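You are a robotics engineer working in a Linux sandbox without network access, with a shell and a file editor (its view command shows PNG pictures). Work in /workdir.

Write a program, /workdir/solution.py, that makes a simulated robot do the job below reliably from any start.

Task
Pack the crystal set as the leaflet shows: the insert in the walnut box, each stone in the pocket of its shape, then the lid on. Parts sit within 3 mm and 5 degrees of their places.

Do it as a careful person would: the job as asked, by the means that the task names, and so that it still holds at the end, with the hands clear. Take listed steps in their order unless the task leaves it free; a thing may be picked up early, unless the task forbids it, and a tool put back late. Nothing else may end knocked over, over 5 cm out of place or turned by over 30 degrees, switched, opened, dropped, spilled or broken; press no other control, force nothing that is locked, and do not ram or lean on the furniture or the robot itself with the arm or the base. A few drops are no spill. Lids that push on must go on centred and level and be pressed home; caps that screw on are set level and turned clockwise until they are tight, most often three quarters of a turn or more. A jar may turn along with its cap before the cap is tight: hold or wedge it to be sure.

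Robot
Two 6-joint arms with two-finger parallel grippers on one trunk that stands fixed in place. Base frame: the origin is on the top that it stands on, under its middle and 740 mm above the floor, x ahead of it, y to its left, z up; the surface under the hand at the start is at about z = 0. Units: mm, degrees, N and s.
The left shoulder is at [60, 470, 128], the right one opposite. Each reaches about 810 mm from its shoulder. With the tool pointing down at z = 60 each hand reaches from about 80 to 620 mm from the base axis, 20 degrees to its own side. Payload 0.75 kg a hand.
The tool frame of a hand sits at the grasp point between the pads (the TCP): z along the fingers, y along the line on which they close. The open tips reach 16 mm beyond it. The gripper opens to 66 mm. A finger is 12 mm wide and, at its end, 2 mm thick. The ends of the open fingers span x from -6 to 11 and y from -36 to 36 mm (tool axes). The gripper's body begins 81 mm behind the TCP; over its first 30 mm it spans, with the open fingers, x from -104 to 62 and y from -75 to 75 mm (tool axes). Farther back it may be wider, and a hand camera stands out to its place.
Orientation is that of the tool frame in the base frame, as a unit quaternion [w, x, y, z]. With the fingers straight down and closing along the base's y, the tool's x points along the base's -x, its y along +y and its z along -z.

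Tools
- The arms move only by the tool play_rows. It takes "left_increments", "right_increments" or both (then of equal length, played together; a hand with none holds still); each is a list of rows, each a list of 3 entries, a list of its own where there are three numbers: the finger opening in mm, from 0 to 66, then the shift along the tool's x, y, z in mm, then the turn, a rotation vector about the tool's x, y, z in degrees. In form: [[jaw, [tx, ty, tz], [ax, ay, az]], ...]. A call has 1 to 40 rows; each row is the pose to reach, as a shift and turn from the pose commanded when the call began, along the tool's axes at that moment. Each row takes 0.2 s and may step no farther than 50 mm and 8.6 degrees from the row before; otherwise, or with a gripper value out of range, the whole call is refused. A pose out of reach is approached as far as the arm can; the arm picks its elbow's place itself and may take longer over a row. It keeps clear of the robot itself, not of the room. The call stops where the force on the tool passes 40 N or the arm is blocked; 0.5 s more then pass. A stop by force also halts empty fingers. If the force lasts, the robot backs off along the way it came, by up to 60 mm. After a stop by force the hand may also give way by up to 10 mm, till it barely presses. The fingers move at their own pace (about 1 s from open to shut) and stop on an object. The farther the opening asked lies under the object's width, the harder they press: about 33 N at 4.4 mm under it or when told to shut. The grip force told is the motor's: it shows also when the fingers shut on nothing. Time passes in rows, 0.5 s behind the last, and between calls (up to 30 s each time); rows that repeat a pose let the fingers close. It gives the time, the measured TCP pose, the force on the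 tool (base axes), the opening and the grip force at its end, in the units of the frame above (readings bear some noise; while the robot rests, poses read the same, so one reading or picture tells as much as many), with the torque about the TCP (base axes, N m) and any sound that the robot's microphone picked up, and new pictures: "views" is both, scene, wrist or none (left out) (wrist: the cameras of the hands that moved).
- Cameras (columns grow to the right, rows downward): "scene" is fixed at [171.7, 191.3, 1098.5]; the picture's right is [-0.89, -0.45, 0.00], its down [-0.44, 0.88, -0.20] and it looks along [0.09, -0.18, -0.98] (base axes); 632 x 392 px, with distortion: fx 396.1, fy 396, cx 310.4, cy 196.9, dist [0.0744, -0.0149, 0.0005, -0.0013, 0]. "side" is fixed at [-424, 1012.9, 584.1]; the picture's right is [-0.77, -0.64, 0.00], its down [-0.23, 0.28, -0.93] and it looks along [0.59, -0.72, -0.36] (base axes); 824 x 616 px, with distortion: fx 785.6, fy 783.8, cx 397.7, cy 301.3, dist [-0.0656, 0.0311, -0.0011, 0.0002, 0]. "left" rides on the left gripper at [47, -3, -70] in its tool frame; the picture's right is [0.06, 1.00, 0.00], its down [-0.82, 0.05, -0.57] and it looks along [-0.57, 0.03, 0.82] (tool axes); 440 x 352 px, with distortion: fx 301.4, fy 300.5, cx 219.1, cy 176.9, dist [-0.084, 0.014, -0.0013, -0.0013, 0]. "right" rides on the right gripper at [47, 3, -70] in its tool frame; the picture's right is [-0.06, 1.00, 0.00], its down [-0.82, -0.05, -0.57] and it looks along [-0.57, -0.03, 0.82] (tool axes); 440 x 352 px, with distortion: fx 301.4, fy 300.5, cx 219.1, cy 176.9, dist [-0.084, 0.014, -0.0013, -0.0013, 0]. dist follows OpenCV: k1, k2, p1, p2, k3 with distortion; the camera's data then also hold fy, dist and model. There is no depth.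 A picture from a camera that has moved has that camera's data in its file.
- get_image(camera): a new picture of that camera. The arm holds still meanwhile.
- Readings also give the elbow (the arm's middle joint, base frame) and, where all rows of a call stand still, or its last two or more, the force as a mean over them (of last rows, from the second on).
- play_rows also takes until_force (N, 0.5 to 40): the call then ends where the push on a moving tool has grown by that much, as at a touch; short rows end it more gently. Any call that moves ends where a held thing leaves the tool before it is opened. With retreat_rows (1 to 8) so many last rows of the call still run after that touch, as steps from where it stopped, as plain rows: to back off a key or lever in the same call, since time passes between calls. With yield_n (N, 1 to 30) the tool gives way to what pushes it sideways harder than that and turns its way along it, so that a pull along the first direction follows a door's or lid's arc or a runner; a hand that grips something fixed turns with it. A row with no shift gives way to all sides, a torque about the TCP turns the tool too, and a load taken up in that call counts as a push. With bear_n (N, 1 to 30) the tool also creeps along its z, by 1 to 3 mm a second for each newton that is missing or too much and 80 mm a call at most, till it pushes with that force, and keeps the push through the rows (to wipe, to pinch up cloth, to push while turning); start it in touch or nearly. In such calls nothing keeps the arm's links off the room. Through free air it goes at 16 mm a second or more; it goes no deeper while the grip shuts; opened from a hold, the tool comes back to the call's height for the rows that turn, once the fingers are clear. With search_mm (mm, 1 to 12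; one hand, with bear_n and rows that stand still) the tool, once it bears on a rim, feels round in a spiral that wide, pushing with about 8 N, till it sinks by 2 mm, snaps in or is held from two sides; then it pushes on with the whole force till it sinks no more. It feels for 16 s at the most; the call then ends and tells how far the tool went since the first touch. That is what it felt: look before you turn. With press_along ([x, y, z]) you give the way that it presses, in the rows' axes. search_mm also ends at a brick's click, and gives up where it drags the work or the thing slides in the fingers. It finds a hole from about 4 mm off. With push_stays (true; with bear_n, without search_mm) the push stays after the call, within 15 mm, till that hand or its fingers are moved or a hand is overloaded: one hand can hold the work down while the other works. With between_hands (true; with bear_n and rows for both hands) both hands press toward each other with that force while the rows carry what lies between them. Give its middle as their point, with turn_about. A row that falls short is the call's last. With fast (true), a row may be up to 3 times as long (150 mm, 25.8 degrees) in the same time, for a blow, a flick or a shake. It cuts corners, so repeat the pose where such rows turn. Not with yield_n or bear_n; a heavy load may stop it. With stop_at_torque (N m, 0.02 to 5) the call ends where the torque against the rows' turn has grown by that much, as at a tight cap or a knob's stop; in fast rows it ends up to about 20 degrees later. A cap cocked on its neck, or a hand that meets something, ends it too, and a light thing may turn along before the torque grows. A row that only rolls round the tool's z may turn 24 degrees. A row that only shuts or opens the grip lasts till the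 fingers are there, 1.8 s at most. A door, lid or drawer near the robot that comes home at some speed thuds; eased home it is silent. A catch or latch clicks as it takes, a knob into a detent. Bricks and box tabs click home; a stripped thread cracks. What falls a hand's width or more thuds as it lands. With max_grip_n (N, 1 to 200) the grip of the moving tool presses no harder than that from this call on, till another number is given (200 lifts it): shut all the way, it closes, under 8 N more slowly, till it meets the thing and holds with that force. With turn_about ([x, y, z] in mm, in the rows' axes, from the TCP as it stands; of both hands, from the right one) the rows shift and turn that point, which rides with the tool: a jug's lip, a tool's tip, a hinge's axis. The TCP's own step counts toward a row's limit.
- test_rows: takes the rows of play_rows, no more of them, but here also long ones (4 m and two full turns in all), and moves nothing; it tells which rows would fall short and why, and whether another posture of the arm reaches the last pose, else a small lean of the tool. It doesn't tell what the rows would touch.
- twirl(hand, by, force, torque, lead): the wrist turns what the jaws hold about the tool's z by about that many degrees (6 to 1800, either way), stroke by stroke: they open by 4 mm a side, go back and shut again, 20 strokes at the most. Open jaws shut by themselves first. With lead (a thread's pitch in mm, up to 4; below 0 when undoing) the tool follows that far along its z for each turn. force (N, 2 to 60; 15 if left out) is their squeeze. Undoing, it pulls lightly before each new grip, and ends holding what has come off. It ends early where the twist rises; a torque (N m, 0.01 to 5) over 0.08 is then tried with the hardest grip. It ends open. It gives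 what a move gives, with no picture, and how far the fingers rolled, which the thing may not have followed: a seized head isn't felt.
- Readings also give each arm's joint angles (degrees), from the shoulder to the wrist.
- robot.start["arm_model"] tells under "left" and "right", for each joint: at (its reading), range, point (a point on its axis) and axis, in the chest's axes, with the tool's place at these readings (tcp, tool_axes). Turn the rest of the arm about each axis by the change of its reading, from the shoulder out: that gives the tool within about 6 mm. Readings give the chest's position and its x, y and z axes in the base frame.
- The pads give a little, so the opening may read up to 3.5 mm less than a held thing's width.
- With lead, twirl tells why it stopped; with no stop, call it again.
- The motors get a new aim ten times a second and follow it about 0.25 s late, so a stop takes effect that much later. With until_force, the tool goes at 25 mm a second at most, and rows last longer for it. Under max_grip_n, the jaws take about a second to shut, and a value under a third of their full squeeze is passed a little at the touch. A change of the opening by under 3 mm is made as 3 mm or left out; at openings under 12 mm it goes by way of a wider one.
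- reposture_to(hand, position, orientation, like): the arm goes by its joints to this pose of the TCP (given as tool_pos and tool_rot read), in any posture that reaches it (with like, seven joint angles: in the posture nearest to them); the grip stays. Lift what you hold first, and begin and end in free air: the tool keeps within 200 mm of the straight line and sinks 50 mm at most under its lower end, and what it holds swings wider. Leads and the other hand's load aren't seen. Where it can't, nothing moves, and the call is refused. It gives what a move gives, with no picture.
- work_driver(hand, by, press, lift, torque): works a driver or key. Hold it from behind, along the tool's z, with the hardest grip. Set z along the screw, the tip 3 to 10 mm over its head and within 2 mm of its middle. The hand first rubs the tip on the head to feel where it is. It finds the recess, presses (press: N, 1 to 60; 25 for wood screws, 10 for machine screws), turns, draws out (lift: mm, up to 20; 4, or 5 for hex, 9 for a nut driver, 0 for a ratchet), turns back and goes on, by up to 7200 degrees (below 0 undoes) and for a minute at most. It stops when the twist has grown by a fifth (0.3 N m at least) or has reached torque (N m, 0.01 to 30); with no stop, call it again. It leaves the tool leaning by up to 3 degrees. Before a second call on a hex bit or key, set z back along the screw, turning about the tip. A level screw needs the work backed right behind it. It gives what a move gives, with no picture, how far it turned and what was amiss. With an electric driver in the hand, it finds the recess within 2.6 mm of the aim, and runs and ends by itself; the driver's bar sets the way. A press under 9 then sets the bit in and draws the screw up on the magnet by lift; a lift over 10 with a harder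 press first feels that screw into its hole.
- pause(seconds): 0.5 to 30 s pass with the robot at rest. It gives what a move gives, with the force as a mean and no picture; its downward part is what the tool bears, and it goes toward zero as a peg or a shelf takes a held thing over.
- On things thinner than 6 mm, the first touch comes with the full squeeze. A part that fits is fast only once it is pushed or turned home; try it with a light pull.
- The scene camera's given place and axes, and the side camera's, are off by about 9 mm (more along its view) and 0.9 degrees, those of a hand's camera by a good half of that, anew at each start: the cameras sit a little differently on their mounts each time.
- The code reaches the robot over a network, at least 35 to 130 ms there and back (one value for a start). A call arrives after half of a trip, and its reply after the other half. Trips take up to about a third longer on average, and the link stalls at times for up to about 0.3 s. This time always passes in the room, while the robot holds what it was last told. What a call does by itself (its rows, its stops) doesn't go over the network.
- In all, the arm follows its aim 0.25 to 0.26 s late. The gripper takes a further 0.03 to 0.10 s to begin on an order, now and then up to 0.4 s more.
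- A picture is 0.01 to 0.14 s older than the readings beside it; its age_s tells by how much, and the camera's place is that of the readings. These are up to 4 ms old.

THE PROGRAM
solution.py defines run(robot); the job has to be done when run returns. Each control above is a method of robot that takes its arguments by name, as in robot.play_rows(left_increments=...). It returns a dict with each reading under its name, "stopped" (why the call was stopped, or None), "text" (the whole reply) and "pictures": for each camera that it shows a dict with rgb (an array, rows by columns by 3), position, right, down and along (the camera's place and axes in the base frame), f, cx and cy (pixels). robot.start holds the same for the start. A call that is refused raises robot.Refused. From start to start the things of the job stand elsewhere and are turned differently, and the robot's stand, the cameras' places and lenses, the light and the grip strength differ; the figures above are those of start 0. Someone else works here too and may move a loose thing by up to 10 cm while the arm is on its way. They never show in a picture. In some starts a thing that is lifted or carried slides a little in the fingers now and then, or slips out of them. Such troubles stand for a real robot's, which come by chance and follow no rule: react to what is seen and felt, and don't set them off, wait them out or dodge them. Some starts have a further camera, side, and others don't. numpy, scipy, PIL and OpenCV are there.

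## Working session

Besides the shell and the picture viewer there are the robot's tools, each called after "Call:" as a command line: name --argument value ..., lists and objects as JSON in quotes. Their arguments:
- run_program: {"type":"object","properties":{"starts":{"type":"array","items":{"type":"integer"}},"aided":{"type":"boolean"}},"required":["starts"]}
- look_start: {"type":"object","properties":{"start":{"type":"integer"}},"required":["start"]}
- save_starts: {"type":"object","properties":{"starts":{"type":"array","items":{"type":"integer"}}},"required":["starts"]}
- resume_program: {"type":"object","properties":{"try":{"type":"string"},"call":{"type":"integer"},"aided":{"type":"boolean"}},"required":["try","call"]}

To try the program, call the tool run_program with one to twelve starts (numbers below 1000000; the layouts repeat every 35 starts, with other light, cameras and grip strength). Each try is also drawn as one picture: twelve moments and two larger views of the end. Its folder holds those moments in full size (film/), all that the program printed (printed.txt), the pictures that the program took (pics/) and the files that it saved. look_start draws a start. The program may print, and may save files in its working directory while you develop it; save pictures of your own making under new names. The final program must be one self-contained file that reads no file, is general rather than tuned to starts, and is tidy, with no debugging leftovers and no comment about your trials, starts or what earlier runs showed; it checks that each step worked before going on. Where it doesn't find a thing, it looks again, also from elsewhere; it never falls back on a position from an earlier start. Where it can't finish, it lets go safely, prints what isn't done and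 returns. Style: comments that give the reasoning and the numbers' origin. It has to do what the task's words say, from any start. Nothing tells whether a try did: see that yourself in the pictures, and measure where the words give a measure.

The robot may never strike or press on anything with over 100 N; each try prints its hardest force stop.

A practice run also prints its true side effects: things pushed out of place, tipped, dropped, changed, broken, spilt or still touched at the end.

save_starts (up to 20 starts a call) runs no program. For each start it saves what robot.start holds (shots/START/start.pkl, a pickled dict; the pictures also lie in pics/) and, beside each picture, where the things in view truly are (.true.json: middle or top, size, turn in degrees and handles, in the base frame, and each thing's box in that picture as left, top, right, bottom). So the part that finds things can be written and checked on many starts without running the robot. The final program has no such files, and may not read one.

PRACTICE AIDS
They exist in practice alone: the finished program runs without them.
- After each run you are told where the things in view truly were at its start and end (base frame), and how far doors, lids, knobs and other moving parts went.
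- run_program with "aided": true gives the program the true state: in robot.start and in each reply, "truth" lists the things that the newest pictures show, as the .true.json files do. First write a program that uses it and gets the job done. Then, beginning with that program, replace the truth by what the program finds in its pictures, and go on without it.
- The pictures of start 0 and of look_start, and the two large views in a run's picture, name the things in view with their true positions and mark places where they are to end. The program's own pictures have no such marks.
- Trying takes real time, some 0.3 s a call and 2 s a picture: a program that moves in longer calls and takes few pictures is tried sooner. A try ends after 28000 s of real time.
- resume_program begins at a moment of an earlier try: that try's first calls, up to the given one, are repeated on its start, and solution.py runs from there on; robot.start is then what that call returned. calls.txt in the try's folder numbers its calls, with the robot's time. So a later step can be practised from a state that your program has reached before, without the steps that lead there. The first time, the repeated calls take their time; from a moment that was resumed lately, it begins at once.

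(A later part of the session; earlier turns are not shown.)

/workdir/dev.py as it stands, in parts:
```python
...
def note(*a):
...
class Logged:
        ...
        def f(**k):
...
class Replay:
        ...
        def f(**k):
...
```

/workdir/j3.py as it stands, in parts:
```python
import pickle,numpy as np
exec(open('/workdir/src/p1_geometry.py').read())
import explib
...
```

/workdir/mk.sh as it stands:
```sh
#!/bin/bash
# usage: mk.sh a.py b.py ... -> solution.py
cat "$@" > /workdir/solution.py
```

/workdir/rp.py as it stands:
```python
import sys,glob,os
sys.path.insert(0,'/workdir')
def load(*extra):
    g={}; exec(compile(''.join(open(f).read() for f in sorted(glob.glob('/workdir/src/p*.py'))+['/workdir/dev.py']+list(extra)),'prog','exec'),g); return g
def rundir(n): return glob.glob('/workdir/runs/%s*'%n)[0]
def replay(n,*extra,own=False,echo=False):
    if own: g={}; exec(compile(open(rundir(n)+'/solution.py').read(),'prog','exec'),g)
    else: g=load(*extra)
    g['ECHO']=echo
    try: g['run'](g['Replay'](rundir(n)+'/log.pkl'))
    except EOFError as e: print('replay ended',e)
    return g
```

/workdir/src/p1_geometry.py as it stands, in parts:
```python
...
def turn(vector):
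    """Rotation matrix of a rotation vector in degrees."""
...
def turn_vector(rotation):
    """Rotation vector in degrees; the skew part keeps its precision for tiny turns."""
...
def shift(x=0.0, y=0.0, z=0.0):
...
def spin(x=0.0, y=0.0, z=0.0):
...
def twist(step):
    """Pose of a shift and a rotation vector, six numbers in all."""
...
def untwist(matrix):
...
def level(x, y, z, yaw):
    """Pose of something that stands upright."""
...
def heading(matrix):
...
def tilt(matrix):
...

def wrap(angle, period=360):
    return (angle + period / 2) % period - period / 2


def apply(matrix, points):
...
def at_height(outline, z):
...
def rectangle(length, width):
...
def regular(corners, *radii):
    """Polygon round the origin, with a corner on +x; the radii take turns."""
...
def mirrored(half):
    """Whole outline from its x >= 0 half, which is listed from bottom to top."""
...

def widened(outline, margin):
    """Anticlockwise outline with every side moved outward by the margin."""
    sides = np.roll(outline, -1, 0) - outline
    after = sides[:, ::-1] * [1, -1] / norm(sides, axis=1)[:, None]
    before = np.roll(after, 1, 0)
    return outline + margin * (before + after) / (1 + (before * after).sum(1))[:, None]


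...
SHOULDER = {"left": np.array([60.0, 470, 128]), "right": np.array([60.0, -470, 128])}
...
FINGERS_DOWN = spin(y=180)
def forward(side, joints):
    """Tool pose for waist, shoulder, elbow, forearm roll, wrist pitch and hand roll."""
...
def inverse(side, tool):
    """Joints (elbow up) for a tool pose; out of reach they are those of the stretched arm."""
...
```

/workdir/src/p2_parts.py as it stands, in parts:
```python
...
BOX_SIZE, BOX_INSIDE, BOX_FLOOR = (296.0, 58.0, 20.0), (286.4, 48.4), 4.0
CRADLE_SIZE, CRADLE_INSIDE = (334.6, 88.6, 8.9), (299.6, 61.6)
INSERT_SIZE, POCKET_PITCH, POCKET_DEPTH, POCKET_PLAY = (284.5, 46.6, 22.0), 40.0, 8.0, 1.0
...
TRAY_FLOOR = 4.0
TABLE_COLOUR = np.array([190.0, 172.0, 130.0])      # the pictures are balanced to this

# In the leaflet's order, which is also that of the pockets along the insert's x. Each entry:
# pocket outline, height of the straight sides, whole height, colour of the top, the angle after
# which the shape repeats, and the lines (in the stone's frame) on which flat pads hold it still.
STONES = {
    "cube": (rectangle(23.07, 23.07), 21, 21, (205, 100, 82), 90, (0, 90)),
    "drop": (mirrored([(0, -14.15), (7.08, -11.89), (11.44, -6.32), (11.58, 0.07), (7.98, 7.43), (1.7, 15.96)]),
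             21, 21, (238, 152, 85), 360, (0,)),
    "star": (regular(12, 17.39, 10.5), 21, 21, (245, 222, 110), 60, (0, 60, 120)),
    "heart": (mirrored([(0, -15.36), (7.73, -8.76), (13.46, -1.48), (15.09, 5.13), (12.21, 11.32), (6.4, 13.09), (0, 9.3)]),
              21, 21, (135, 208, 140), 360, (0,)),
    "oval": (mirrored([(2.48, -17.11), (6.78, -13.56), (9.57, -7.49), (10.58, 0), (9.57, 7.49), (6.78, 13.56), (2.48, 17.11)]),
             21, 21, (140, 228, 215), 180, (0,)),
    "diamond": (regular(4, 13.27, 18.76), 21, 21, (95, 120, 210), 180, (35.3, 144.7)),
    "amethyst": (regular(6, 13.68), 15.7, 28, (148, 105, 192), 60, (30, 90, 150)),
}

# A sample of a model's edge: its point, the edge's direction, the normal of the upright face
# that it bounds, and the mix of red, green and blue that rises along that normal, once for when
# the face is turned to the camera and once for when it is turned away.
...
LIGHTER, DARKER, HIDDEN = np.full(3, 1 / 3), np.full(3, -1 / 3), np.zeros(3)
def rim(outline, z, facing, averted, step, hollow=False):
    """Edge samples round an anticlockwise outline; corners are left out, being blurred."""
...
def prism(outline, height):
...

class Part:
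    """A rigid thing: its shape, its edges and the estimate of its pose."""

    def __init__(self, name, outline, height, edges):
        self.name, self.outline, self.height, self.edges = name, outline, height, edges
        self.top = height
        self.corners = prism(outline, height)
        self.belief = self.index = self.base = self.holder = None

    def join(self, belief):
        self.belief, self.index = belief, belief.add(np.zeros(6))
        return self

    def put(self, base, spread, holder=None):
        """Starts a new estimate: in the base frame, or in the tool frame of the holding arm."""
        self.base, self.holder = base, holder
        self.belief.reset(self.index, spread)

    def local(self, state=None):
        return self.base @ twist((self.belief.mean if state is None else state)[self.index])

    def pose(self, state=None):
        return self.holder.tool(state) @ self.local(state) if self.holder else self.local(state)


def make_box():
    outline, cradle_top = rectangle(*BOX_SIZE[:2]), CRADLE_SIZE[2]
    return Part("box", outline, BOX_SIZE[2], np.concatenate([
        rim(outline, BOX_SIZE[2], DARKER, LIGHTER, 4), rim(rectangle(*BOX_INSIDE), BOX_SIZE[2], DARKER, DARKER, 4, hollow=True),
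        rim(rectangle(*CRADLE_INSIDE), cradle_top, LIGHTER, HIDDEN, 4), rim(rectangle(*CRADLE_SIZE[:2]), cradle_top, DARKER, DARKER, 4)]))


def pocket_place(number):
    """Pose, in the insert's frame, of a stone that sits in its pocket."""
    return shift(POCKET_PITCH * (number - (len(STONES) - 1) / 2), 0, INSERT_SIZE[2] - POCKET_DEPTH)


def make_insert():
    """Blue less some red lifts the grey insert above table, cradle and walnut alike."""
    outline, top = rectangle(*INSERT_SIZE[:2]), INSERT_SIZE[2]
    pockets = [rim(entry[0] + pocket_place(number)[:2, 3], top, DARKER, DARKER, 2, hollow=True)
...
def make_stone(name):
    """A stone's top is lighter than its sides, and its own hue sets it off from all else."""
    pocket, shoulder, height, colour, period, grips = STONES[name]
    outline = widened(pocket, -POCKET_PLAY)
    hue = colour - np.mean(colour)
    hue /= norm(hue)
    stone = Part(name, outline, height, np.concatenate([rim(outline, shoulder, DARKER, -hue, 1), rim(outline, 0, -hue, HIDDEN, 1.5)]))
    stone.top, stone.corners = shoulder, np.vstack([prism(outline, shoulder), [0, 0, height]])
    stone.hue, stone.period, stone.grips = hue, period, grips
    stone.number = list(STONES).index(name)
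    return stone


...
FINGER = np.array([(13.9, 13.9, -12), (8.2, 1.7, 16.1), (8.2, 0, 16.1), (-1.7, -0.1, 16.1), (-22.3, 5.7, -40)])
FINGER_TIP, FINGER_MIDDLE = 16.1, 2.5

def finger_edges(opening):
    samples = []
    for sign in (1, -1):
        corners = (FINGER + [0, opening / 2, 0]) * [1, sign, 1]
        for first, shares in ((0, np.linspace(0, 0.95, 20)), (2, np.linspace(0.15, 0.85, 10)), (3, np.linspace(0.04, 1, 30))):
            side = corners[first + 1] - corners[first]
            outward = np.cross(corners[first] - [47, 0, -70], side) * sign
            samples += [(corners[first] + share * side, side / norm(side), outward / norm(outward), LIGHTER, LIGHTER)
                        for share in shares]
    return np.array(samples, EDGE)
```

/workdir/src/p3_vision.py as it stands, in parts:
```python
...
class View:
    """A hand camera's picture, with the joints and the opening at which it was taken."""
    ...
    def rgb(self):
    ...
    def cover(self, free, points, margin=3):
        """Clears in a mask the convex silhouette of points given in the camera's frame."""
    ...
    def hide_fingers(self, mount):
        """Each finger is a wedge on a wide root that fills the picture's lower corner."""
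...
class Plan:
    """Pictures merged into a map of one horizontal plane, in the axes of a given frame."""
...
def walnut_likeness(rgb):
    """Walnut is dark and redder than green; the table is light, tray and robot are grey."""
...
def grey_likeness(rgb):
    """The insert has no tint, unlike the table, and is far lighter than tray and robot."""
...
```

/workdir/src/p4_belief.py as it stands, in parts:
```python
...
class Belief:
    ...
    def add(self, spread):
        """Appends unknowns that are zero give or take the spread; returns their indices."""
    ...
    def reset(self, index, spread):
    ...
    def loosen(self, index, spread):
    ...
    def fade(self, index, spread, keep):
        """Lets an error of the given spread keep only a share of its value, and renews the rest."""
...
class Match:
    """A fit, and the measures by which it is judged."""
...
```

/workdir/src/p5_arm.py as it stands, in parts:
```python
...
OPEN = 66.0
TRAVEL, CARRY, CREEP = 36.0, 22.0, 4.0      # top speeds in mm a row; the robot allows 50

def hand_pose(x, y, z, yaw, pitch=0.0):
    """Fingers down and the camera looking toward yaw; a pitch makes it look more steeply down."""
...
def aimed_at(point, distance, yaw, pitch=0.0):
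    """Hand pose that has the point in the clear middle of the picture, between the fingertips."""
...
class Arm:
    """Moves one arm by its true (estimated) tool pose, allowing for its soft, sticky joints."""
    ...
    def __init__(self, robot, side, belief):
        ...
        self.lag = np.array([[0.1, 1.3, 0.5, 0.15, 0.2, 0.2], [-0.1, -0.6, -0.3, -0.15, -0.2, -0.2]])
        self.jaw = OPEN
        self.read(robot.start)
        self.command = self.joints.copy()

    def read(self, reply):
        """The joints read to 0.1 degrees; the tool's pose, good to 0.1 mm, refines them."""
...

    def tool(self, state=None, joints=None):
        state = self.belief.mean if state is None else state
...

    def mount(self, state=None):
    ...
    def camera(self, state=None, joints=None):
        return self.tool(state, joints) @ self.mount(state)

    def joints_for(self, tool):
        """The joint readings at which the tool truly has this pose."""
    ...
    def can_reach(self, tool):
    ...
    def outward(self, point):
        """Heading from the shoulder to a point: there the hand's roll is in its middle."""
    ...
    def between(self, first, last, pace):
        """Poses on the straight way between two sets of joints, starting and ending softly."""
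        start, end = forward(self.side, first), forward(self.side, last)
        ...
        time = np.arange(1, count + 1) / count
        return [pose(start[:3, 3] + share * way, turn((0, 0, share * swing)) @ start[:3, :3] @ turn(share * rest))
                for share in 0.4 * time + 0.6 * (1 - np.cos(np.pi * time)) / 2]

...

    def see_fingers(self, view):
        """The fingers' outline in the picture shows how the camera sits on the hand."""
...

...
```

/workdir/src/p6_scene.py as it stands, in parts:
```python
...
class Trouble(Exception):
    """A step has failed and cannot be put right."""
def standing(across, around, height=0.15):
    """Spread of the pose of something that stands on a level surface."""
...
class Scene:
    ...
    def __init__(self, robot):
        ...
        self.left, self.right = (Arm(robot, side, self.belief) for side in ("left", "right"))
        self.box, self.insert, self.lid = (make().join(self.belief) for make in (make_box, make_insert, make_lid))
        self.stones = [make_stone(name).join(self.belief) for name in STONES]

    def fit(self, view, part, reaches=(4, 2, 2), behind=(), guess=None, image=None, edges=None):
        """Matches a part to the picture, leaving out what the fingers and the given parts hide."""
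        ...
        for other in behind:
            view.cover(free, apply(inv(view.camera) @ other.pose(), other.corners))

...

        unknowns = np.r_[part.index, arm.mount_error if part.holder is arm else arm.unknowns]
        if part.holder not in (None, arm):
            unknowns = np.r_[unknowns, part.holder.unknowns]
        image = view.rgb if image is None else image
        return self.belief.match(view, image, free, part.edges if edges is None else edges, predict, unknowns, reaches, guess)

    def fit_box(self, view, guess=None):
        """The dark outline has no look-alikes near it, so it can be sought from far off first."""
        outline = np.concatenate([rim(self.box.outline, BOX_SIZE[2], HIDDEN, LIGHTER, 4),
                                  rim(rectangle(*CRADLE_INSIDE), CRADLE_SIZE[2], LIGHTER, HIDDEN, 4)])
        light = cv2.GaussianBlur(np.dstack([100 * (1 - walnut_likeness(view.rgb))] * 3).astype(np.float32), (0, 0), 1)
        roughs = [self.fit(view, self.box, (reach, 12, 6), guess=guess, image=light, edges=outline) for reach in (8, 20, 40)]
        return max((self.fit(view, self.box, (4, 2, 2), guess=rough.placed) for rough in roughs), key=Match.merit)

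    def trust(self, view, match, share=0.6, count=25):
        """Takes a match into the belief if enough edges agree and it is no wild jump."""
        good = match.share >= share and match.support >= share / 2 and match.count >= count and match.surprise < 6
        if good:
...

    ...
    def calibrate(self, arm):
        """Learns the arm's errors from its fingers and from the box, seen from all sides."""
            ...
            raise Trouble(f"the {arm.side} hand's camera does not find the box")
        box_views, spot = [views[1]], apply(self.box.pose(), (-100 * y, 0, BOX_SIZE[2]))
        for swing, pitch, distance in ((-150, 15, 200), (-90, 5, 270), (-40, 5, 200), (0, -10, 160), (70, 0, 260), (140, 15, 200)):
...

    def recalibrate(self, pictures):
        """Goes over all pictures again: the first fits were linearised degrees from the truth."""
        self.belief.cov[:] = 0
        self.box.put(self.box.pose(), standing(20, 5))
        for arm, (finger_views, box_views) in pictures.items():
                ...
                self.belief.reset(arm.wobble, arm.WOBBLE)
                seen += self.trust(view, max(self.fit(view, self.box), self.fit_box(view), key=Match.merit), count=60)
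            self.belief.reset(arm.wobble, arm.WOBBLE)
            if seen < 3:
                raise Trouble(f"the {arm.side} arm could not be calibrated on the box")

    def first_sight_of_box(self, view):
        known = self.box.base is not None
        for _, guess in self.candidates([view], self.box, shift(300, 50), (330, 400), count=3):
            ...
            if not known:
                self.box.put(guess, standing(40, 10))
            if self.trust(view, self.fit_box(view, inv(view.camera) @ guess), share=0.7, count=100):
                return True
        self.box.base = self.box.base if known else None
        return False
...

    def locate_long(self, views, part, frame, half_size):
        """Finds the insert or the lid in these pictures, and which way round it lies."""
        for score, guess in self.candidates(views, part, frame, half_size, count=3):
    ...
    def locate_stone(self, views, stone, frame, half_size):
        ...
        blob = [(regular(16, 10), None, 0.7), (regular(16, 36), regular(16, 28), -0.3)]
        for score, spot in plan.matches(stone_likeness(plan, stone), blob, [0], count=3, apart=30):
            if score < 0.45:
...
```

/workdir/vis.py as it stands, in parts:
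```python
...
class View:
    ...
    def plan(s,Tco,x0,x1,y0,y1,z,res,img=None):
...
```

```bash
cd /workdir && python3 - <<'E'
import pickle
L=pickle.load(open('runs/003_start16/log.pkl','rb'))
def walk(o,d=0):
    if isinstance(o,dict):
        if 'text' in o and isinstance(o['text'],str):
            if 'short' in o['text']: print(o.get('stopped'),[k for k in o if 'short' in k],[l for l in o['text'].split('\n') if 'short' in l])
        else:
            for v in o.values(): walk(v)
    elif isinstance(o,(list,tuple)):
        for v in o: walk(v)
walk(L)
E
grep -h "short" runs/00[1-5]*/calls.txt | head -3 | cut -c1-300; grep -n "short" runs/003_start16/printed.txt | cut -c1-500 | head -3; tail -3 runs/009_start17/calls.txt; ls runs
```

```text
None [] ['left hand out of reach, approached as far as the arm can: row 2 (row 2: the arm is stretched; short by 30.0 mm and 0.0 degrees)']
None [] ['left hand out of reach, approached as far as the arm can: row 1 (row 1: the arm is stretched; short by 30.0 mm and 0.0 degrees)']
2:{'stopped': None, 'text': 'left hand would fall short: row 2 (row 2: the arm is stretched; short by 539.0 mm and 0.0 degrees; no clear posture reaches the last pose from here)', 'left hand would fall short': 'row 2 (row 2: the arm is stretched; short by 539.0 mm and 0.0 degrees; no clear posture reaches the last pose from here)', 'truth': [{'name': 'pocket insert', 'centre': [359.0, 33.0, 11.0], 'size': [285.0, 47.0, 22.0], 'yaw': 92.0, 'tilt': 0, 'foot_top_z': [0.0, 22.0]}, {'name': 'jasper c
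637 867.5 s play_rows
638 870.2 s play_rows
639 874.2 s play_rows
003_start16
004_start16
005_start25
006_start0
006_start15
006_start24
006_start29
006_start6
006_start9
007_start17
008_start3
009_start17
```

```bash
cd /workdir && cp -r src src_old1 && python3 - <<'E'
def sub(p,old,new,cnt=1):
    s=open(p).read(); assert old in s,(p,old); open(p,'w').write(s.replace(old,new) if cnt==0 else s.replace(old,new,cnt))
def between(p,a,b,new):
    s=open(p).read(); i=s.index(a); j=s.index(b,i) if b else len(s); open(p,'w').write(s[:i]+new+s[j:])
p='src/p1_geometry.py'
sub(p,'def wrap(','''def upright(matrix):
    return level(*matrix[:3, 3], heading(matrix))


def wrap(''')
sub(p,'def widened(','''def gap(first, second):
    """Distance between the convex hulls of two sets of points in a plane; below 0 they overlap."""
    ways = regular(48, 1).T
    return ((second[:, :2] @ ways).min(0) - (first[:, :2] @ ways).max(0)).max()


def widened(''')
p='src/p2_parts.py'
between(p,'class Part:','def pocket_place','''class Part:
    """A rigid thing: its shape, its edges and the estimate of its pose.

    The pose is kept relative to its holder, which is an arm, another part or None for the table.
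    """

    def __init__(self, name, outline, height, edges):
        self.name, self.outline, self.height, self.edges = name, outline, height, edges
        self.top = height                                   # where its upright sides end
        self.corners = prism(outline, height)
        self.belief = self.index = self.base = self.holder = self.home = None

    def join(self, belief):
        self.belief, self.index = belief, belief.add(np.zeros(6))
        return self

    def belongs(self, host, place, depth, period=360):
        """Its place in the packed set, how deep it sinks into it, and after what turn it fits again."""
        self.host, self.place, self.depth, self.period = host, place, depth, period
        return self

    def put(self, base, spread, holder=None):
        """Starts a new estimate."""
        self.base, self.holder = base, holder
        self.belief.reset(self.index, spread)

    @property
    def unknowns(self):
        return np.r_[self.index, self.holder.unknowns] if self.holder else self.index

    def local(self, state=None):
        return self.base @ twist((self.belief.mean if state is None else state)[self.index])

    def pose(self, state=None):
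        return self.holder.pose(state) @ self.local(state) if self.holder else self.local(state)

    def body(self):
        return apply(self.pose(), self.corners)

    def width(self, grip):
        """Width between the pads of a hand that has this pose in the part's frame."""
        return np.ptp(self.corners @ grip[:3, 1])


def make_cradle():
    """The light frame that is nailed to the table round the box: the one thing that cannot move."""
    outline, top = rectangle(*CRADLE_SIZE[:2]), CRADLE_SIZE[2]
    return Part("cradle", outline, top, np.concatenate([
        rim(rectangle(*CRADLE_INSIDE), top, LIGHTER, HIDDEN, 4), rim(outline, top, DARKER, DARKER, 4)]))


def make_box():
    outline, top = rectangle(*BOX_SIZE[:2]), BOX_SIZE[2]
    return Part("box", outline, top, np.concatenate([
        rim(outline, top, DARKER, LIGHTER, 4), rim(rectangle(*BOX_INSIDE), top, DARKER, DARKER, 4, hollow=True)]))


''')
sub(p,"    stone.hue, stone.period, stone.grips = hue, period, grips\n    stone.number = list(STONES).index(name)\n","    stone.hue = hue\n")
sub(p,"pocket, shoulder, height, colour, period, grips = STONES[name]","pocket, shoulder, height, colour = STONES[name][:4]")
between(p,"# In the leaflet's order","# A sample of a model",'''# In the leaflet's order, which is also that of the pockets along the insert's x. Each entry:
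# pocket outline, height of the straight sides, whole height, colour of the top, the angle after
# which the shape repeats, and where flat pads hold it still: the directions of the line between
# them, and that line's y.
STONES = {
    "cube": (rectangle(23.07, 23.07), 21, 21, (205, 100, 82), 90, (0, 90), 0),
    "drop": (mirrored([(0, -14.15), (7.08, -11.89), (11.44, -6.32), (11.58, 0.07), (7.98, 7.43), (1.7, 15.96)]),
             21, 21, (238, 152, 85), 360, (0,), -3),
    "star": (regular(12, 17.39, 10.5), 21, 21, (245, 222, 110), 60, (0, 60, 120), 0),
    "heart": (mirrored([(0, -15.36), (7.73, -8.76), (13.46, -1.48), (15.09, 5.13), (12.21, 11.32), (6.4, 13.09), (0, 9.3)]),
              21, 21, (135, 208, 140), 360, (0,), 4.5),
    "oval": (mirrored([(2.48, -17.11), (6.78, -13.56), (9.57, -7.49), (10.58, 0), (9.57, 7.49), (6.78, 13.56), (2.48, 17.11)]),
             21, 21, (140, 228, 215), 180, (0,), 0),
    "diamond": (regular(4, 13.27, 18.76), 21, 21, (95, 120, 210), 180, (35.3, 144.7), 0),
    "amethyst": (regular(6, 13.68), 15.7, 28, (148, 105, 192), 60, (30, 90, 150), 0),
}

''')
sub(p,"def finger_edges(",'''def finger_ends(opening):
    """The last 14 mm of each finger, which is what comes down between the stones."""
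    end = np.vstack([FINGER[1:4], (-1.7, 1.7, 16.1), (11, 7.8, 2), (11, 0, 2), (-7, 4, 2), (-7, 0, 2)])
    return [(end + [0, opening / 2, 0]) * [1, sign, 1] for sign in (1, -1)]


def finger_edges(''')

p='src/p5_arm.py'
s=open(p).read().replace('self.tool(','self.pose(').replace('def tool(','def pose('); open(p,'w').write(s)
sub(p,"TRAVEL, CARRY, CREEP = 36.0, 22.0, 4.0      # top speeds in mm a row; the robot allows 50","TRAVEL, CARRY, SLOW = 36.0, 22.0, 8.0       # top speeds in mm a row; the robot allows 50")
sub(p,"        self.jaw = OPEN\n","        self.jaw, self.stopped = OPEN, None\n")
sub(p,'''        """Poses on the straight way between two sets of joints, starting and ending softly."""''','''        """Joints along the tool's straight way between two postures, starting and ending softly."""''')
between(p,"        return [pose(start[:3, 3] + share * way","    def see_fingers",'''        return [inverse(self.side, pose(start[:3, 3] + share * way, turn((0, 0, share * swing)) @ start[:3, :3] @ turn(share * rest)))
                for share in 0.4 * time + 0.6 * (1 - np.cos(np.pi * time)) / 2]

    def play(self, commands, look=False, **options):
        """Commands these joints, one set a row; returns the picture at the end if asked to look."""
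        before, poses = self.pose(), [forward(self.side, self.command)]
        for joints in commands + commands[-1:] * look:      # a still row lets the picture catch up
            last, step = poses[-1], untwist(inv(poses[-1]) @ forward(self.side, joints))
            rows = int(max(norm(step[:3]) / 49, norm(step[3:]) / 8.5)) + 1
            poses += [last @ twist(step * (row + 1) / rows) for row in range(rows)]
        while len(poses) > 1:
            # Rows are turns from the call's first pose: 20 of them stay under half a turn.
            steps, poses = [untwist(inv(poses[0]) @ one) for one in poses[1:21]], poses[min(20, len(poses) - 1):]
            rows = [[float(self.jaw), step[:3].tolist(), step[3:].tolist()] for step in steps]
            self.read(self.robot.play_rows(**{self.side + "_increments": rows},
                                           views="wrist" if look and len(poses) == 1 else "none", **options))
            self.stopped = self.reply["stopped"] or "out of reach" in self.reply["text"]
            # After a stop the robot goes on from where the arm is.
            self.command = self.joints.copy() if self.stopped else inverse(self.side, poses[0])
            if self.stopped:
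                break
        gone = untwist(inv(before) @ self.pose())
        self.belief.fade(self.wobble, self.WOBBLE, 0.98 * np.exp(-norm(gone[:3]) / 200 - norm(gone[3:]) / 90))
        if look:
            pictures = self.reply["pictures"] or self.robot.get_image(camera=self.side)["pictures"]
            view = View(pictures[self.side], self)
            view.camera = self.camera()
            view.hide_fingers(self.mount())
            return view
        return None

    def stay(self, jaw=None, rows=1, look=False, **options):
        self.jaw = self.jaw if jaw is None else jaw
        return self.play([self.command] * rows, look, **options)

    def go(self, *targets, pace=TRAVEL, jaw=None, look=False, **options):
        """Moves through true tool poses along straight lines."""
        self.jaw = self.jaw if jaw is None else jaw
        path, commands, lag = [self.joints], [], self.joints - self.command
        for target in targets:
            path += self.between(path[-1], self.joints_for(target), pace)
        for step, joints in zip(np.diff(path, axis=0), path[1:]):
            # Each joint trails by its friction, which builds up within about 0.1 degrees of turn.
            full = np.where(step > 0, self.lag[1], self.lag[0])
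            lag = full + (lag - full) * np.exp(-abs(step) / 0.1)
            commands.append(joints - lag)
        view = self.play(commands, look, **options)
        if not self.stopped and self.force[2] < 5:
            for joint in np.flatnonzero((abs(path[-1] - path[max(0, len(path) - 4)]) > 0.7) & (abs(lag - full) < 0.05)):
                self.lag[int(step[joint] > 0), joint] += 0.4 * np.clip(self.joints[joint] - path[-1][joint], -0.7, 0.7)
        return view

    def nudge(self, step, point):
        """Adds a shift, and a turn about a point of the tool, to the command; both in base axes.

        Repeated with what is still amiss, this winds up the joints until they overcome friction.
        """
        command = forward(self.side, self.command)
        pivot = pose(point - self.pose()[:3, 3] + command[:3, 3])
        self.play([inverse(self.side, pivot @ twist(step) @ inv(pivot) @ command)])

''')
p='src/p6_scene.py'
between(p,"        self.box, self.insert, self.lid = ","    def fit(",'''        self.cradle, self.box, self.insert, self.lid = (make().join(self.belief) for make in (make_cradle, make_box, make_insert, make_lid))
        self.stones = [make_stone(name).join(self.belief).belongs(self.insert, pocket_place(number), POCKET_DEPTH, STONES[name][4])
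                       for number, name in enumerate(STONES)]
        self.insert.belongs(self.box, shift(z=BOX_FLOOR), BOX_SIZE[2] - BOX_FLOOR)
        # The insert stands proud of the box, and the lid goes over it down to the box's rim.
        self.lid.belongs(self.insert, shift(z=self.insert.depth), INSERT_SIZE[2] - self.insert.depth)
        self.parts = [self.insert, *self.stones, self.lid]

''')
sub(p,"view.cover(free, apply(inv(view.camera) @ other.pose(), other.corners))","view.cover(free, apply(inv(view.camera), other.body()))")
between(p,"        unknowns = np.r_[part.index, arm.mount_error","        image = view.rgb",'''        unknowns = np.r_[part.index, arm.mount_error] if part.holder is arm else np.r_[part.unknowns, arm.unknowns]
''')
between(p,"    def fit_box","    def trust",'''    def fit_box(self, view, guess=None):
        """Matches the empty box and its cradle as one."""
        # The dark outline has no look-alikes near it, so it can be sought from far off first.
        outline = np.concatenate([rim(self.box.outline, BOX_SIZE[2], HIDDEN, LIGHTER, 4),
                                  rim(rectangle(*CRADLE_INSIDE), CRADLE_SIZE[2], LIGHTER, HIDDEN, 4)])
        light = cv2.GaussianBlur(np.dstack([100 * (1 - walnut_likeness(view.rgb))] * 3).astype(np.float32), (0, 0), 1)
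        guesses = [self.fit(view, self.cradle, (reach, 12, 6), guess=guess, image=light, edges=outline).placed for reach in (8, 20, 40)]
        edges = np.concatenate([self.box.edges, self.cradle.edges])
        return max((self.fit(view, self.cradle, guess=start, edges=edges) for start in guesses + [guess]), key=Match.merit)

''')
sub(p,"apply(self.box.pose(), (-100 * y","apply(self.cradle.pose(), (-100 * y")
sub(p,"self.box.put(self.box.pose(), standing(20, 5))","self.cradle.put(self.cradle.pose(), standing(20, 5))")
sub(p,"max(self.fit(view, self.box), self.fit_box(view), key=Match.merit)","self.fit_box(view)")
sub(p,'''could not be calibrated on the box")
''','''could not be calibrated on the box")
        self.box.put(pose(), standing(0.2, 0.05, 0), self.cradle)
''')
sub(p,"known = self.box.base is not None","known = self.cradle.base is not None")
sub(p,"self.box.put(guess, standing(40, 10))","self.cradle.put(guess, standing(40, 10))")
sub(p,"self.box.base = self.box.base if known else None","self.cradle.base = self.cradle.base if known else None")
sub(p,'''    def locate_long(self, views, part, frame, half_size):
''','''    def locate(self, views, part):
        """Looks for a loose part in these pictures; if it is not there, it keeps its last place."""
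        last = None if part.base is None else part.pose()
        for view in views:
            view.camera = view.arm.camera(joints=view.joints)
        aims = np.array([view.camera[:2, 3] + view.camera[:2, 2] * view.camera[2, 3] for view in views])
        area = shift(*(aims.min(0) + aims.max(0)) / 2), np.ptp(aims, axis=0) / 2 + 260
        if (self.locate_stone if part in self.stones else self.locate_long)(views, part, *area):
            return True
        part.put(last, standing(2, 2))
        return False

    def locate_long(self, views, part, frame, half_size):
''')
E
cat > src/p7_search.py <<'E'


# ---------------------------------------------------------------------------- looking about

# Vantages (x, y, z, yaw, pitch) that cover the left arm's half of the table; the right arm has
# their mirror images. They keep the hand 100 mm clear of the leaflet and of the camera's pole.
VANTAGES = ((250, 60, 240, 0, 10), (170, 160, 200, 0, 12), (230, 290, 200, 0, 12), (300, 400, 200, -50, 12), (260, 540, 240, 10, 10))
MORE_VANTAGES = ((330, 200, 200, -20, 10), (380, 330, 200, 0, 0), (330, 480, 200, 60, 10), (290, 150, 220, -140, 10),
                 (230, 300, 220, -150, 10), (180, 20, 200, -60, 10))
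SAFE_HEIGHT = 100.0         # of an empty hand's TCP: its tips then pass 30 mm over the closed box


class Mishap(Exception):
    """A step has gone wrong in a way that a fresh attempt can put right."""


def extra(error, slack, limit):
    """A correction for an error: none within the slack, else a little more than it, up to the limit."""
    size = norm(error)
    return -error * min(size + slack, limit) / size if size > slack else 0 * error


def amiss(actual, wanted):
    """Shift and turn, in base axes, by which a pose is off."""
    return np.r_[actual[:3, 3] - wanted[:3, 3], turn_vector(actual[:3, :3] @ wanted[:3, :3].T)]


class Searcher(Scene):
    """Moves the empty hands about, to find the parts and to check that they are in place."""

    def __init__(self, robot):
        super().__init__(robot)
        self.busy, self.views = [self.left, self.right], []

    def park(self, arm):
        if arm in self.busy:
            self.busy.remove(arm)
            self.fly(arm, hand_pose(240, 400 * arm.sign, 220, -20 * arm.sign))

    def use(self, arm):
        """Only one arm is over the table's middle at a time."""
        self.park(self.right if arm is self.left else self.left)
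        self.busy = [arm]

    def fly(self, arm, target, **options):
        """Takes an empty hand up, over and down; it turns while it is away from the leaflet."""
        here = arm.pose()
        if here[2, 3] < SAFE_HEIGHT - 8:
            arm.go(shift(z=SAFE_HEIGHT - here[2, 3]) @ here, pace=CARRY)
        ends = [pose((min(end[0, 3], 330), end[1, 3], max(end[2, 3], SAFE_HEIGHT)), end[:3, :3]) for end in (arm.pose(), target)]
        far = norm(amiss(*ends)[:3]) > 60 or norm(amiss(*ends)[3:]) > 20
        route = [end for end, beyond in zip(ends, (here, target)) if far and (beyond[0, 3] > 350 or beyond[2, 3] < SAFE_HEIGHT - 8)]
        return arm.go(*filter(arm.can_reach, route), target, **options)

    def look(self, arm, vantage):
        self.use(arm)
        return self.fly(arm, vantage, jaw=OPEN, look=True)

    def vantages(self, arm, table):
        poses = (hand_pose(x, y * arm.sign, z, yaw * arm.sign, pitch) for x, y, z, yaw, pitch in table)
        return [(arm, vantage) for vantage in poses if arm.can_reach(vantage)]

    def vantages_of(self, point, distances, arms=None):
        """Views of a point from several sides, by the nearer arm first."""
        found = []
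        for arm in arms or sorted((self.left, self.right), key=lambda arm: norm(point - SHOULDER[arm.side])):
            for distance, swing in zip(distances, (0, -70, 70, -140)):
                poses = (aimed_at(point, distance, arm.outward(point) + share * swing * arm.sign, pitch)
                         for share in (1, 0.5, 0) for pitch in (5, -10, -25))
                found += [(arm, vantage) for vantage in poses
                          if arm.can_reach(vantage) and 120 < vantage[0, 3] < 330 + vantage[2, 3] / 2][:1]
        return found

    def prepare(self):
        """Calibrates both arms on the empty box, and looks over the table."""
        pictures = {}
        for arm in (self.right, self.left):
            self.use(arm)
            pictures[arm] = self.calibrate(arm)
            self.views += [self.look(*vantage) for vantage in self.vantages(arm, VANTAGES)]
        self.recalibrate(pictures)
        for part in self.parts:
            self.locate(self.views, part)

    def search(self, part):
        """Looks round the part's last place first, then all over the table, the nearest first."""
        last = part.pose()[:3, 3] if part.base is not None else self.cradle.pose()[:3, 3]
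        everywhere = self.vantages(self.left, VANTAGES + MORE_VANTAGES) + self.vantages(self.right, VANTAGES + MORE_VANTAGES)
        views = []
        for vantage in (self.vantages_of(last, (290, 230, 230, 290) if part in self.stones else (360, 300, 300, 360))
                        + sorted(everywhere, key=lambda entry: (entry[0].sign * last[1] < 0, norm(entry[1][:3, 3] - last)))):
            views.append(self.look(*vantage))
            if self.locate(views[-1:], part) or (len(views) > 1 and self.locate(views[-3:], part)):
                return
        raise Trouble(f"the {part.name} is nowhere to be seen")

    def hiding(self, view, part):
        """The other parts that can stand between the camera and this one."""
        def in_front(other):
            if other.holder is view.arm or other.holder is part:
                return True
            heights = other.body()[:, 2].max(), part.body()[:, 2].max()
            nearer = norm(other.pose()[:3, 3] - view.camera[:3, 3]) < norm(part.pose()[:3, 3] - view.camera[:3, 3])
            return heights[0] > heights[1] + 3 or (nearer and heights[0] > heights[1] - 3)

        return [other for other in self.parts + [self.box]
                if other is not part and other.base is not None and part.holder is not view.arm and in_front(other)]

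    def see(self, view, part, reaches=(4, 2, 2), guess=None):
        """Matches what can be seen of a part: one that sits in its place shows only its top."""
        sunk = part.holder is self.insert and part is not self.lid
        edges = part.edges[part.edges["at"][:, 2] > 1] if sunk else None
        return self.fit(view, part, reaches, self.hiding(view, part), guess, edges=edges)

    def track(self, view, part, spread):
        """Updates the pose of a part that may have moved by about this much; tells if it was seen."""
        self.belief.loosen(part.index, spread)
        return self.trust(view, self.see(view, part)) or self.trust(view, self.see(view, part, (10, 5, 2, 2)), share=0.7)

    def track_box(self, view):
        """Box and insert are loose and get pushed a little; the cradle ties the arm to the table."""
        self.trust(view, self.see(view, self.cradle))
        seen = self.lid.holder is not self.insert and self.track(view, self.box, standing(0.3, 0.08, 0))
        if self.insert.holder is self.box and self.lid.holder is not self.insert:
            seen = self.track(view, self.insert, standing(0.3, 0.08, 0))
        return seen

    def place_of(self, part):
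        """Of the places that a part's symmetry allows, the one nearest to how it is turned."""
        angle = heading(inv(part.host.pose() @ part.place) @ part.pose())
        return part.place @ spin(z=round(angle / part.period) * part.period)

    def in_place(self, part, views):
        """Measures a part that ought to sit in its place, with its height and tilt left open."""
        place, size = self.place_of(part), np.ptp(part.outline, axis=0)
        part.put(place, (1.5, 1.5, 2.5, *np.degrees(2.5 / size[::-1]), np.degrees(2 / size.max())), part.host)
        seen = 0
        for view in views:
            if part is not self.insert:
                self.track_box(view)
            seen += self.track(view, part, np.zeros(6))
            off = inv(place) @ part.local()
            # Caught on an edge, a part stands 6 mm or more too high on one side.
            if seen >= 2 and abs(apply(off, at_height(part.outline, 0))[:, 2]).max() < 2.5 and norm(off[:2, 3]) < 2.5:
                part.put(place @ level(*off[:2, 3], 0, heading(off)), standing(0.4, np.degrees(0.8 / size.max())), part.host)
                return True
        part.put(part.pose(), np.full(6, 2.0))
        return False
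E
cat > src/p8_handling.py <<'E'


# ---------------------------------------------------------------------------- handling things

TURNING_PLACE = (280, 250)  # a long part can swing round here, clear of leaflet, pole and arm's foot
TOUCH, PUSH = 2.5, 6.0      # N; coming down freely, the force reading varies by about 1 N
STIFFNESS = 2.5             # N for each mm that the command lies below what the hand touches
# Where to feel for an opening that leaves 1 mm of play: no point within 3.3 mm is 1 mm from these.
FEELING_SPOTS = np.vstack([[0, 0], regular(6, 1.3), regular(10, 2.6)])


def grip_pose(x, y, z, yaw, pitch=0.0):
    """Hand pose that puts the middle between the fingertips on a point."""
    return hand_pose(x, y, z, yaw, pitch) @ shift(-FINGER_MIDDLE, 0, -FINGER_TIP)


class Handler(Searcher):
    """Picks parts up, carries them and sets them into their places."""

    def grips(self, part, offsets=(0, -20, 20)):
        """Hand poses in the part's frame, each with a cost; a lean only serves to reach farther."""
        if part in self.stones:
            lines, y = STONES[part.name][5:]
            # The tips end above the pocket's rim, and still have 8 mm of the side to hold.
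            spots = [(0, y, min(10, part.top - 8), line + 90) for line in lines]
        else:
            spots = [(x, 0, 12 if part is self.insert else 17, 0) for x in offsets]
        return [(abs(pitch) + abs(x) / 2, grip_pose(x, y, z, yaw + flip, pitch))
                for x, y, z, yaw in spots for flip in (0, 180) for pitch in (0, -10, 10, -20, 20)]

    def room(self, part, hand, opening):
        """Gap between the fingers and whatever else stands high enough to be in their way."""
        gaps = [20.0]
        for finger in finger_ends(opening):
            finger = apply(hand, finger)
            for other in self.parts + [self.box]:
                if other is not part and other.base is not None and other.body()[:, 2].max() > finger[:, 2].min() + 5:
                    gaps.append(gap(finger, other.body()))
        return min(gaps)

    def opening_for(self, part, grip, hand):
        """As wide as the neighbours allow, so that the fingers pass the part without brushing it."""
        openings = [min(part.width(grip) + margin, OPEN) for margin in (20, 15, 11, 8, 6)]
        return next((opening for opening in openings if self.room(part, hand, opening) > 2), openings[-1])

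    def cost(self, arm, part, grip, place):
        """How awkward it is to hold a part at a place; infinite if the arm cannot do it."""
        hand = place @ grip
        if not (arm.can_reach(hand) and arm.can_reach(shift(z=50) @ hand)):
            return np.inf
        crowding = max(0.0, 2 - self.room(part, hand, min(part.width(grip) + 11, OPEN)))
        return 4 * crowding + abs(arm.joints_for(hand)[5]) / 30

    def plans(self, part, start, goals, grips):
        """All ways (cost, arm, grip, goal) to take a part from the start to a goal, the best first."""
        plans = []
        for arm in (self.left, self.right):
            for cost, grip in grips:
                cost += self.cost(arm, part, grip, start)
                if cost < np.inf:
                    plans += [(cost + self.cost(arm, part, grip, goal), arm, grip, goal) for goal in goals]
        return sorted((plan for plan in plans if plan[0] < np.inf), key=lambda plan: plan[0])

    def level_pose(self, part):
        """The pose that a part takes on when the fingers set it upright."""
        middle = shift(z=part.top / 2)
        return upright(part.pose() @ middle) @ inv(middle)

    def take(self, arm, part, grip):
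        """Grips a part. Someone may move it meanwhile, so it is checked to the last moment."""
        self.use(arm)
        opening = self.opening_for(part, grip, self.level_pose(part) @ grip)
        for height in (50, 25, 2):
            hand = shift(z=height) @ self.level_pose(part) @ grip
            if height == 50:
                view = self.fly(arm, hand, jaw=opening, look=True)
            else:
                view = arm.go(hand, pace=SLOW, look=True)
            if not self.track(view, part, standing(0.5, 0.5, 0.1)):
                raise Mishap(f"the {part.name} is not where it was")
            if arm.stopped or arm.force[2] > 15:
                raise Mishap(f"the hand does not get to the {part.name}")
        hand = self.level_pose(part) @ grip
        for _ in range(6):
            error = amiss(arm.pose(), hand)
            if norm(error[:2]) < 1.2 and abs(error[2]) < 1.2:
                break
            arm.nudge(np.r_[extra(error[:2], 0.5, 3), extra(error[2:3], 0.8, 3), 0, 0, 0], arm.pose()[:3, 3])
        # Stone takes any squeeze; wood and plastic get what holds their weight with a wide margin.
        arm.stay(0, rows=2, max_grip_n=30 if part in self.stones else 20)
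        # The pads give by up to 3.5 mm.
        if not -4.5 < arm.opening - part.width(grip) < 2:
            arm.stay(opening, rows=2)
            raise Mishap(f"the fingers did not get the {part.name}")
        if part.pose()[2, 3] < TRAY_FLOOR + 2 and tilt(part.pose()) < 2 and gap(part.body(), self.cradle.body()) > 0:
            part.home = upright(part.pose())
        held = inv(arm.pose()) @ part.pose()
        held[1, 3] = inv(grip)[1, 3]                        # the fingers have centred it
        part.put(held, (1.5, 1, 1, 1, 1, 3), arm)

    def holds(self, arm, part):
        return part.holder is arm and arm.opening > 12      # the slimmest stone is 19 mm wide

    def carry(self, arm, part, *places, pace=CARRY, look=False):
        """Moves the held part through these poses; with a look, finds out how it lies in the hand."""
        view = arm.go(*(place @ inv(part.local()) for place in places), pace=pace, look=look)
        if not self.holds(arm, part):
            raise Mishap(f"the {part.name} has slipped out of the fingers")
        if arm.stopped:
            raise Mishap(f"the way of the {part.name} is blocked")
        if look:
            self.measure_held(view, part)
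        return view

    def measure_held(self, view, part):
        """Mostly the part has not stirred; but it may have slid or swung between the pads."""
        swing = 0.3 if part in self.stones else 0.1
        if self.track(view, part, (0.2, 0.1, 0.2, swing, swing, swing)):
            return
        self.belief.loosen(part.index, (3, 3, 3, 5, 5, 5))
        pads = inv(view.arm.mount()) @ shift(FINGER_MIDDLE, 0, 10)
        guesses = [pads @ shift(x, 0, z) @ spin(y=angle) @ inv(pads) @ inv(view.arm.mount()) @ part.local()
                   for x in (0, -4, 4) for z in (0, 4) for angle in (0, -8, 8)]
        if not self.trust(view, max((self.see(view, part, (8, 4, 2, 2), guess) for guess in guesses), key=Match.merit)):
            raise Mishap(f"the {part.name} cannot be made out in the hand")

    def bring(self, arm, part, goal):
        """Lifts the held part and carries it over the goal, as low as is safe in case it falls."""
        # The joints' play makes the hand dip by up to 10 mm on the way.
        height = 13 + max(other.body()[:, 2].max() for other in self.parts + [self.box] if other is not part and other.base is not None)
        start, end = (level(*place[:2, 3], height, heading(place)) for place in (part.pose(), goal))
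        self.carry(arm, part, pose(start[:3, 3], part.pose()[:3, :3]), pace=SLOW, look=True)
        if part in self.stones:
            route = [level(330, start[1, 3], height, heading(start))] * bool(start[0, 3] > 350)
        else:
            route = [level(*TURNING_PLACE, height, heading(place)) for place in (start, end)] * bool(abs(amiss(start, end)[5]) > 10)
        return self.carry(arm, part, *route, end, look=True)

    def lower(self, arm, part, goal, depth):
        """Lets the held part down till it is home, and feels for the opening if it lands on the rim.

        Even with the command at rest the hand wanders by about 1 mm, as much as the play. In touch
        it stands still, and a light push makes the part sink as soon as it slides over the opening.
        """
        tips = min(apply(inv(part.local()), finger)[:, 2].min() for finger in finger_ends(0))
        bottom = max(0.0, depth - tips)                     # or the fingertips meet the rim first
        idle, spot, tries, waits = arm.force[2], 0, 0, 0
        for _ in range(100):
            error = amiss(part.pose(), goal)
            height, push = error[2], arm.force[2] - idle
            if not self.holds(arm, part):
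                raise Mishap(f"the {part.name} has slipped out of the fingers")
            if arm.stopped:
                break
            if height < bottom - 2.5 or (height < bottom + 2 and push > PUSH - 1.5):
                return
            error[:2] -= FEELING_SPOTS[spot]
            step = np.r_[extra(error[:2], 0.35, 1.5), -np.clip((PUSH - push) / STIFFNESS, -1.5, 2.5), 0, 0,
                         0.7 * extra(error[5:], np.degrees(0.3 / part.outline.max()), 0.5)]
            if push > TOUCH and height >= bottom + 2:
                tries += 1
                if norm(error[:2]) < 0.5 or tries > 5:
                    spot, tries = spot + 1, 0
                    if spot == len(FEELING_SPOTS):
                        break
            elif height > depth + 0.5:
                step[3:5] = 0.5 * extra(error[3:5], 0.4, 1)
                if height > depth + 2 and abs(push) < TOUCH:
                    idle += push / 2
                if norm(error[:2]) > 0.7 and waits < 5:
                    step[2], waits = -np.clip(height - depth - 2, 0, 2.5), waits + (height < depth + 3)
            else:
                step[:2] = step[5] = 0
            arm.nudge(step, part.pose()[:3, 3])
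        raise Mishap(f"the {part.name} does not go down into its place")

    def release(self, arm, part):
        """Opens the fingers and draws them straight up; returns the view from there."""
        opening = self.opening_for(part, inv(part.local()), arm.pose())
        part.put(part.pose(), np.full(6, 2.0))
        arm.stay(opening, rows=2)
        return arm.go(shift(z=45) @ arm.pose(), pace=SLOW, look=True)

    def set_down(self, arm, part, goal):
        """Stands the held part on a bare surface."""
        self.bring(arm, part, goal)
        self.carry(arm, part, shift(z=6) @ goal, pace=SLOW)
        idle = arm.force[2]
        for _ in range(8):
            if arm.force[2] - idle < TOUCH and part.pose()[2, 3] > goal[2, 3] - 1.5:
                arm.nudge(np.array([0, 0, -2.0, 0, 0, 0]), part.pose()[:3, 3])
        view = self.release(arm, part)
        part.put(level(*part.pose()[:2, 3], goal[2, 3], heading(part.pose())), standing(1.5, 2))
        self.track(view, part, np.zeros(6))

    def seat(self, arm, part, goal):
        """Sets the held part into its place, and tells whether it is then seen to be there."""
        place = inv(part.host.pose()) @ goal
        self.track_box(self.bring(arm, part, goal))
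        for clearance in (16, 7):
            self.track_box(self.carry(arm, part, shift(z=part.depth + clearance) @ part.host.pose() @ place, pace=SLOW, look=True))
        self.lower(arm, part, part.host.pose() @ place, part.depth)
        return self.in_place(part, self.views_of(part, arm, self.release(arm, part)))

    def views_of(self, part, arm, *at_hand):
        """Pictures of a part's place, taken only as they are asked for."""
        yield from at_hand
        place = part.host.pose() @ part.place
        if part in self.stones:
            vantages = self.vantages_of(apply(place, (0, 0, part.top)), (150, 160, 160, 200), [arm])
        else:
            ends = [self.vantages_of(apply(place, (x, 0, part.top)), (230, 230, 230), [arm]) for x in (70, -70)]
            vantages = [vantage for pair in zip(ends[0], ends[1][::-1]) for vantage in pair]
        for vantage in vantages:
            yield self.look(*vantage)
E
cat > src/p9_job.py <<'E'


# ---------------------------------------------------------------------------- the job

ATTEMPTS = 10


class Job(Handler):
    """Packs the parts in the leaflet's order; whatever goes wrong leads to a fresh look and try."""

    def packed(self, part):
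        return part.holder is part.host

    def goals(self, part):
        return [part.host.pose() @ part.place @ spin(z=angle) for angle in range(0, 360, part.period)]

    def bare_spots(self):
        """Places beside the box, about midway between the arms, where a stone can stand free."""
        box, spots = self.cradle.pose()[:3, 3], []
        for x, y in ((x, y) for x in (-90, 90, -130) for y in (0, -40, 40, -80, 80)):
            disc = regular(12, 40) + (box[0] + x, y)
            ground = Plan(self.views, shift(box[0] + x, y), (30, 30), 5.0)
            taken = (walnut_likeness(ground.rgb) + grey_likeness(ground.rgb) > 0.5) | (ground.rgb[..., 1] < 0.4 * TABLE_COLOUR[1])
            others = [other for other in self.parts + [self.cradle] if other.base is not None and other.holder not in self.busy]
            if box[0] + x > 120 and all(gap(disc, other.body()) > 0 for other in others):
                spots.append(((taken & ground.seen).mean() > 0.2, len(spots), shift(box[0] + x, y)))
        return [spot for *_, spot in sorted(spots)]

    def relays(self, part, start):
        """Ways to stand a stone where a hand that reaches its pocket can take it over."""
        for spot in self.bare_spots():
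            plans = []
            for yaw in range(0, 360, 30):
                onward = self.plans(part, spot @ spin(z=yaw), self.goals(part), self.grips(part)[::5])
                if onward:
                    plans += [(cost + onward[0][0], *rest) for cost, *rest in self.plans(part, start, [spot @ spin(z=yaw)], self.grips(part))]
            if plans:
                return sorted(plans, key=lambda plan: plan[0])
        return []

    def advance(self, part, choice):
        """Moves a part into its place, or else to where it can be taken on from."""
        start = self.level_pose(part)
        plans = self.plans(part, start, self.goals(part), self.grips(part))
        direct = plans and (part not in self.stones or plans[0][0] < 20)
        plans = plans if direct or part not in self.stones else self.relays(part, start)
        if not plans:
            raise Trouble(f"the {part.name} is out of reach")
        _, arm, grip, goal = plans[min(choice, len(plans) - 1)]
        self.take(arm, part, grip)
        if not direct:
            self.set_down(arm, part, goal)
        elif not self.seat(arm, part, goal):
            raise Mishap(f"the {part.name} is not seen to sit in its place")

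    def let_go(self):
        """Puts back what a hand still holds, or notes where it fell."""
        for part in self.parts:
            arm = part.holder
            if arm in (self.left, self.right):
                if self.holds(arm, part):
                    try:
                        self.set_down(arm, part, part.home)
                    except Mishap as mishap:
                        print(f"{mishap} while it is put back")
                if part.holder is arm:
                    part.put(level(*part.pose()[:2, 3], 0, heading(part.pose())), standing(5, 5))

    def pack(self, part):
        known = part.base is not None
        for _ in range(ATTEMPTS):
            if not known:
                self.search(part)
            try:
                self.advance(part, 0)
                known = True
            except Mishap as mishap:
                print(f"{mishap}; looking again")
                self.let_go()
                known = False
            if self.packed(part):
                return
        raise Trouble(f"the {part.name} would not go into its place")


def run(robot):
    job = Job(robot)
    try:
        job.prepare()
        for part in job.parts:
            job.pack(part)
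        print("The set is packed.")
    except (Trouble, robot.Refused) as trouble:
        job.let_go()
        print(f"Stopped: {trouble}. Not packed: {', '.join(part.name for part in job.parts if not job.packed(part))}.")
    for arm in list(job.busy):
        job.park(arm)
E
cat >> dev.py <<'E'
def _spy(cls,name,fmt):
    if cls not in globals() or not hasattr(globals()[cls],name): return
    C=globals()[cls]; f=getattr(C,name)
    def g(self,*a,**k):
        c=len(ROBOT[0].log)-1 if ROBOT else 0
        try: r=f(self,*a,**k)
        except Exception as e: note(f'#{c}-{len(ROBOT[0].log)-1} {name} !!',repr(e)); raise
        note(f'#{c}-{len(ROBOT[0].log)-1 if ROBOT else 0} {name}',*fmt(self,r,*a)); return r
    setattr(C,name,g)
_spy('Job','take',lambda s,r,a,p,g:(a.side,p.name,'w',a.opening,'grip',untwist(inv(FINGERS_DOWN)@g)[[4]],'off',untwist(p.local()@g),'at',p.pose()[:3,3]))
_spy('Job','measure_held',lambda s,r,v,p:(p.name,untwist(inv(p.base)@p.local())))
_spy('Job','lower',lambda s,r,a,p,g,d:(p.name,amiss(p.pose(),g),a.force))
_spy('Job','in_place',lambda s,r,p,v:(p.name,r,untwist(inv(p.host.pose()@s.place_of(p))@p.pose())))
_spy('Job','set_down',lambda s,r,a,p,g:(p.name,amiss(p.pose(),g)))
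_spy('Job','locate',lambda s,r,v,p:(p.name,r,None if p.base is None else p.pose()[:3,3],None if p.base is None else heading(p.pose())))
_nudge=Arm.nudge
def _logged_nudge(self,step,point):
    import sys; L=sys._getframe(1).f_locals
    note(f'     n{len(ROBOT[0].log)-1} e',L.get('error'),'F',self.force,'spot',L.get('spot') if isinstance(L.get('spot'),int) else '','step',np.round(step,1)); return _nudge(self,step,point)
Arm.nudge=_logged_nudge
E
cat > fake.py <<'E'
# kinematic stand-in (blank pictures) for catching plain coding errors
from rp import *
import pickle,numpy as np
E
./mk.sh src/p*.py dev.py && python3 -c "
from rp import *
g=load(); print('ok')"
```

```text
ok
```

```bash
cd /workdir && sed -i 's/blob, \[0\], count=3, apart=30/blob, [0], count=6, apart=30/' src/p6_scene.py && ./mk.sh src/p*.py dev.py
```

```text
(no output)
```

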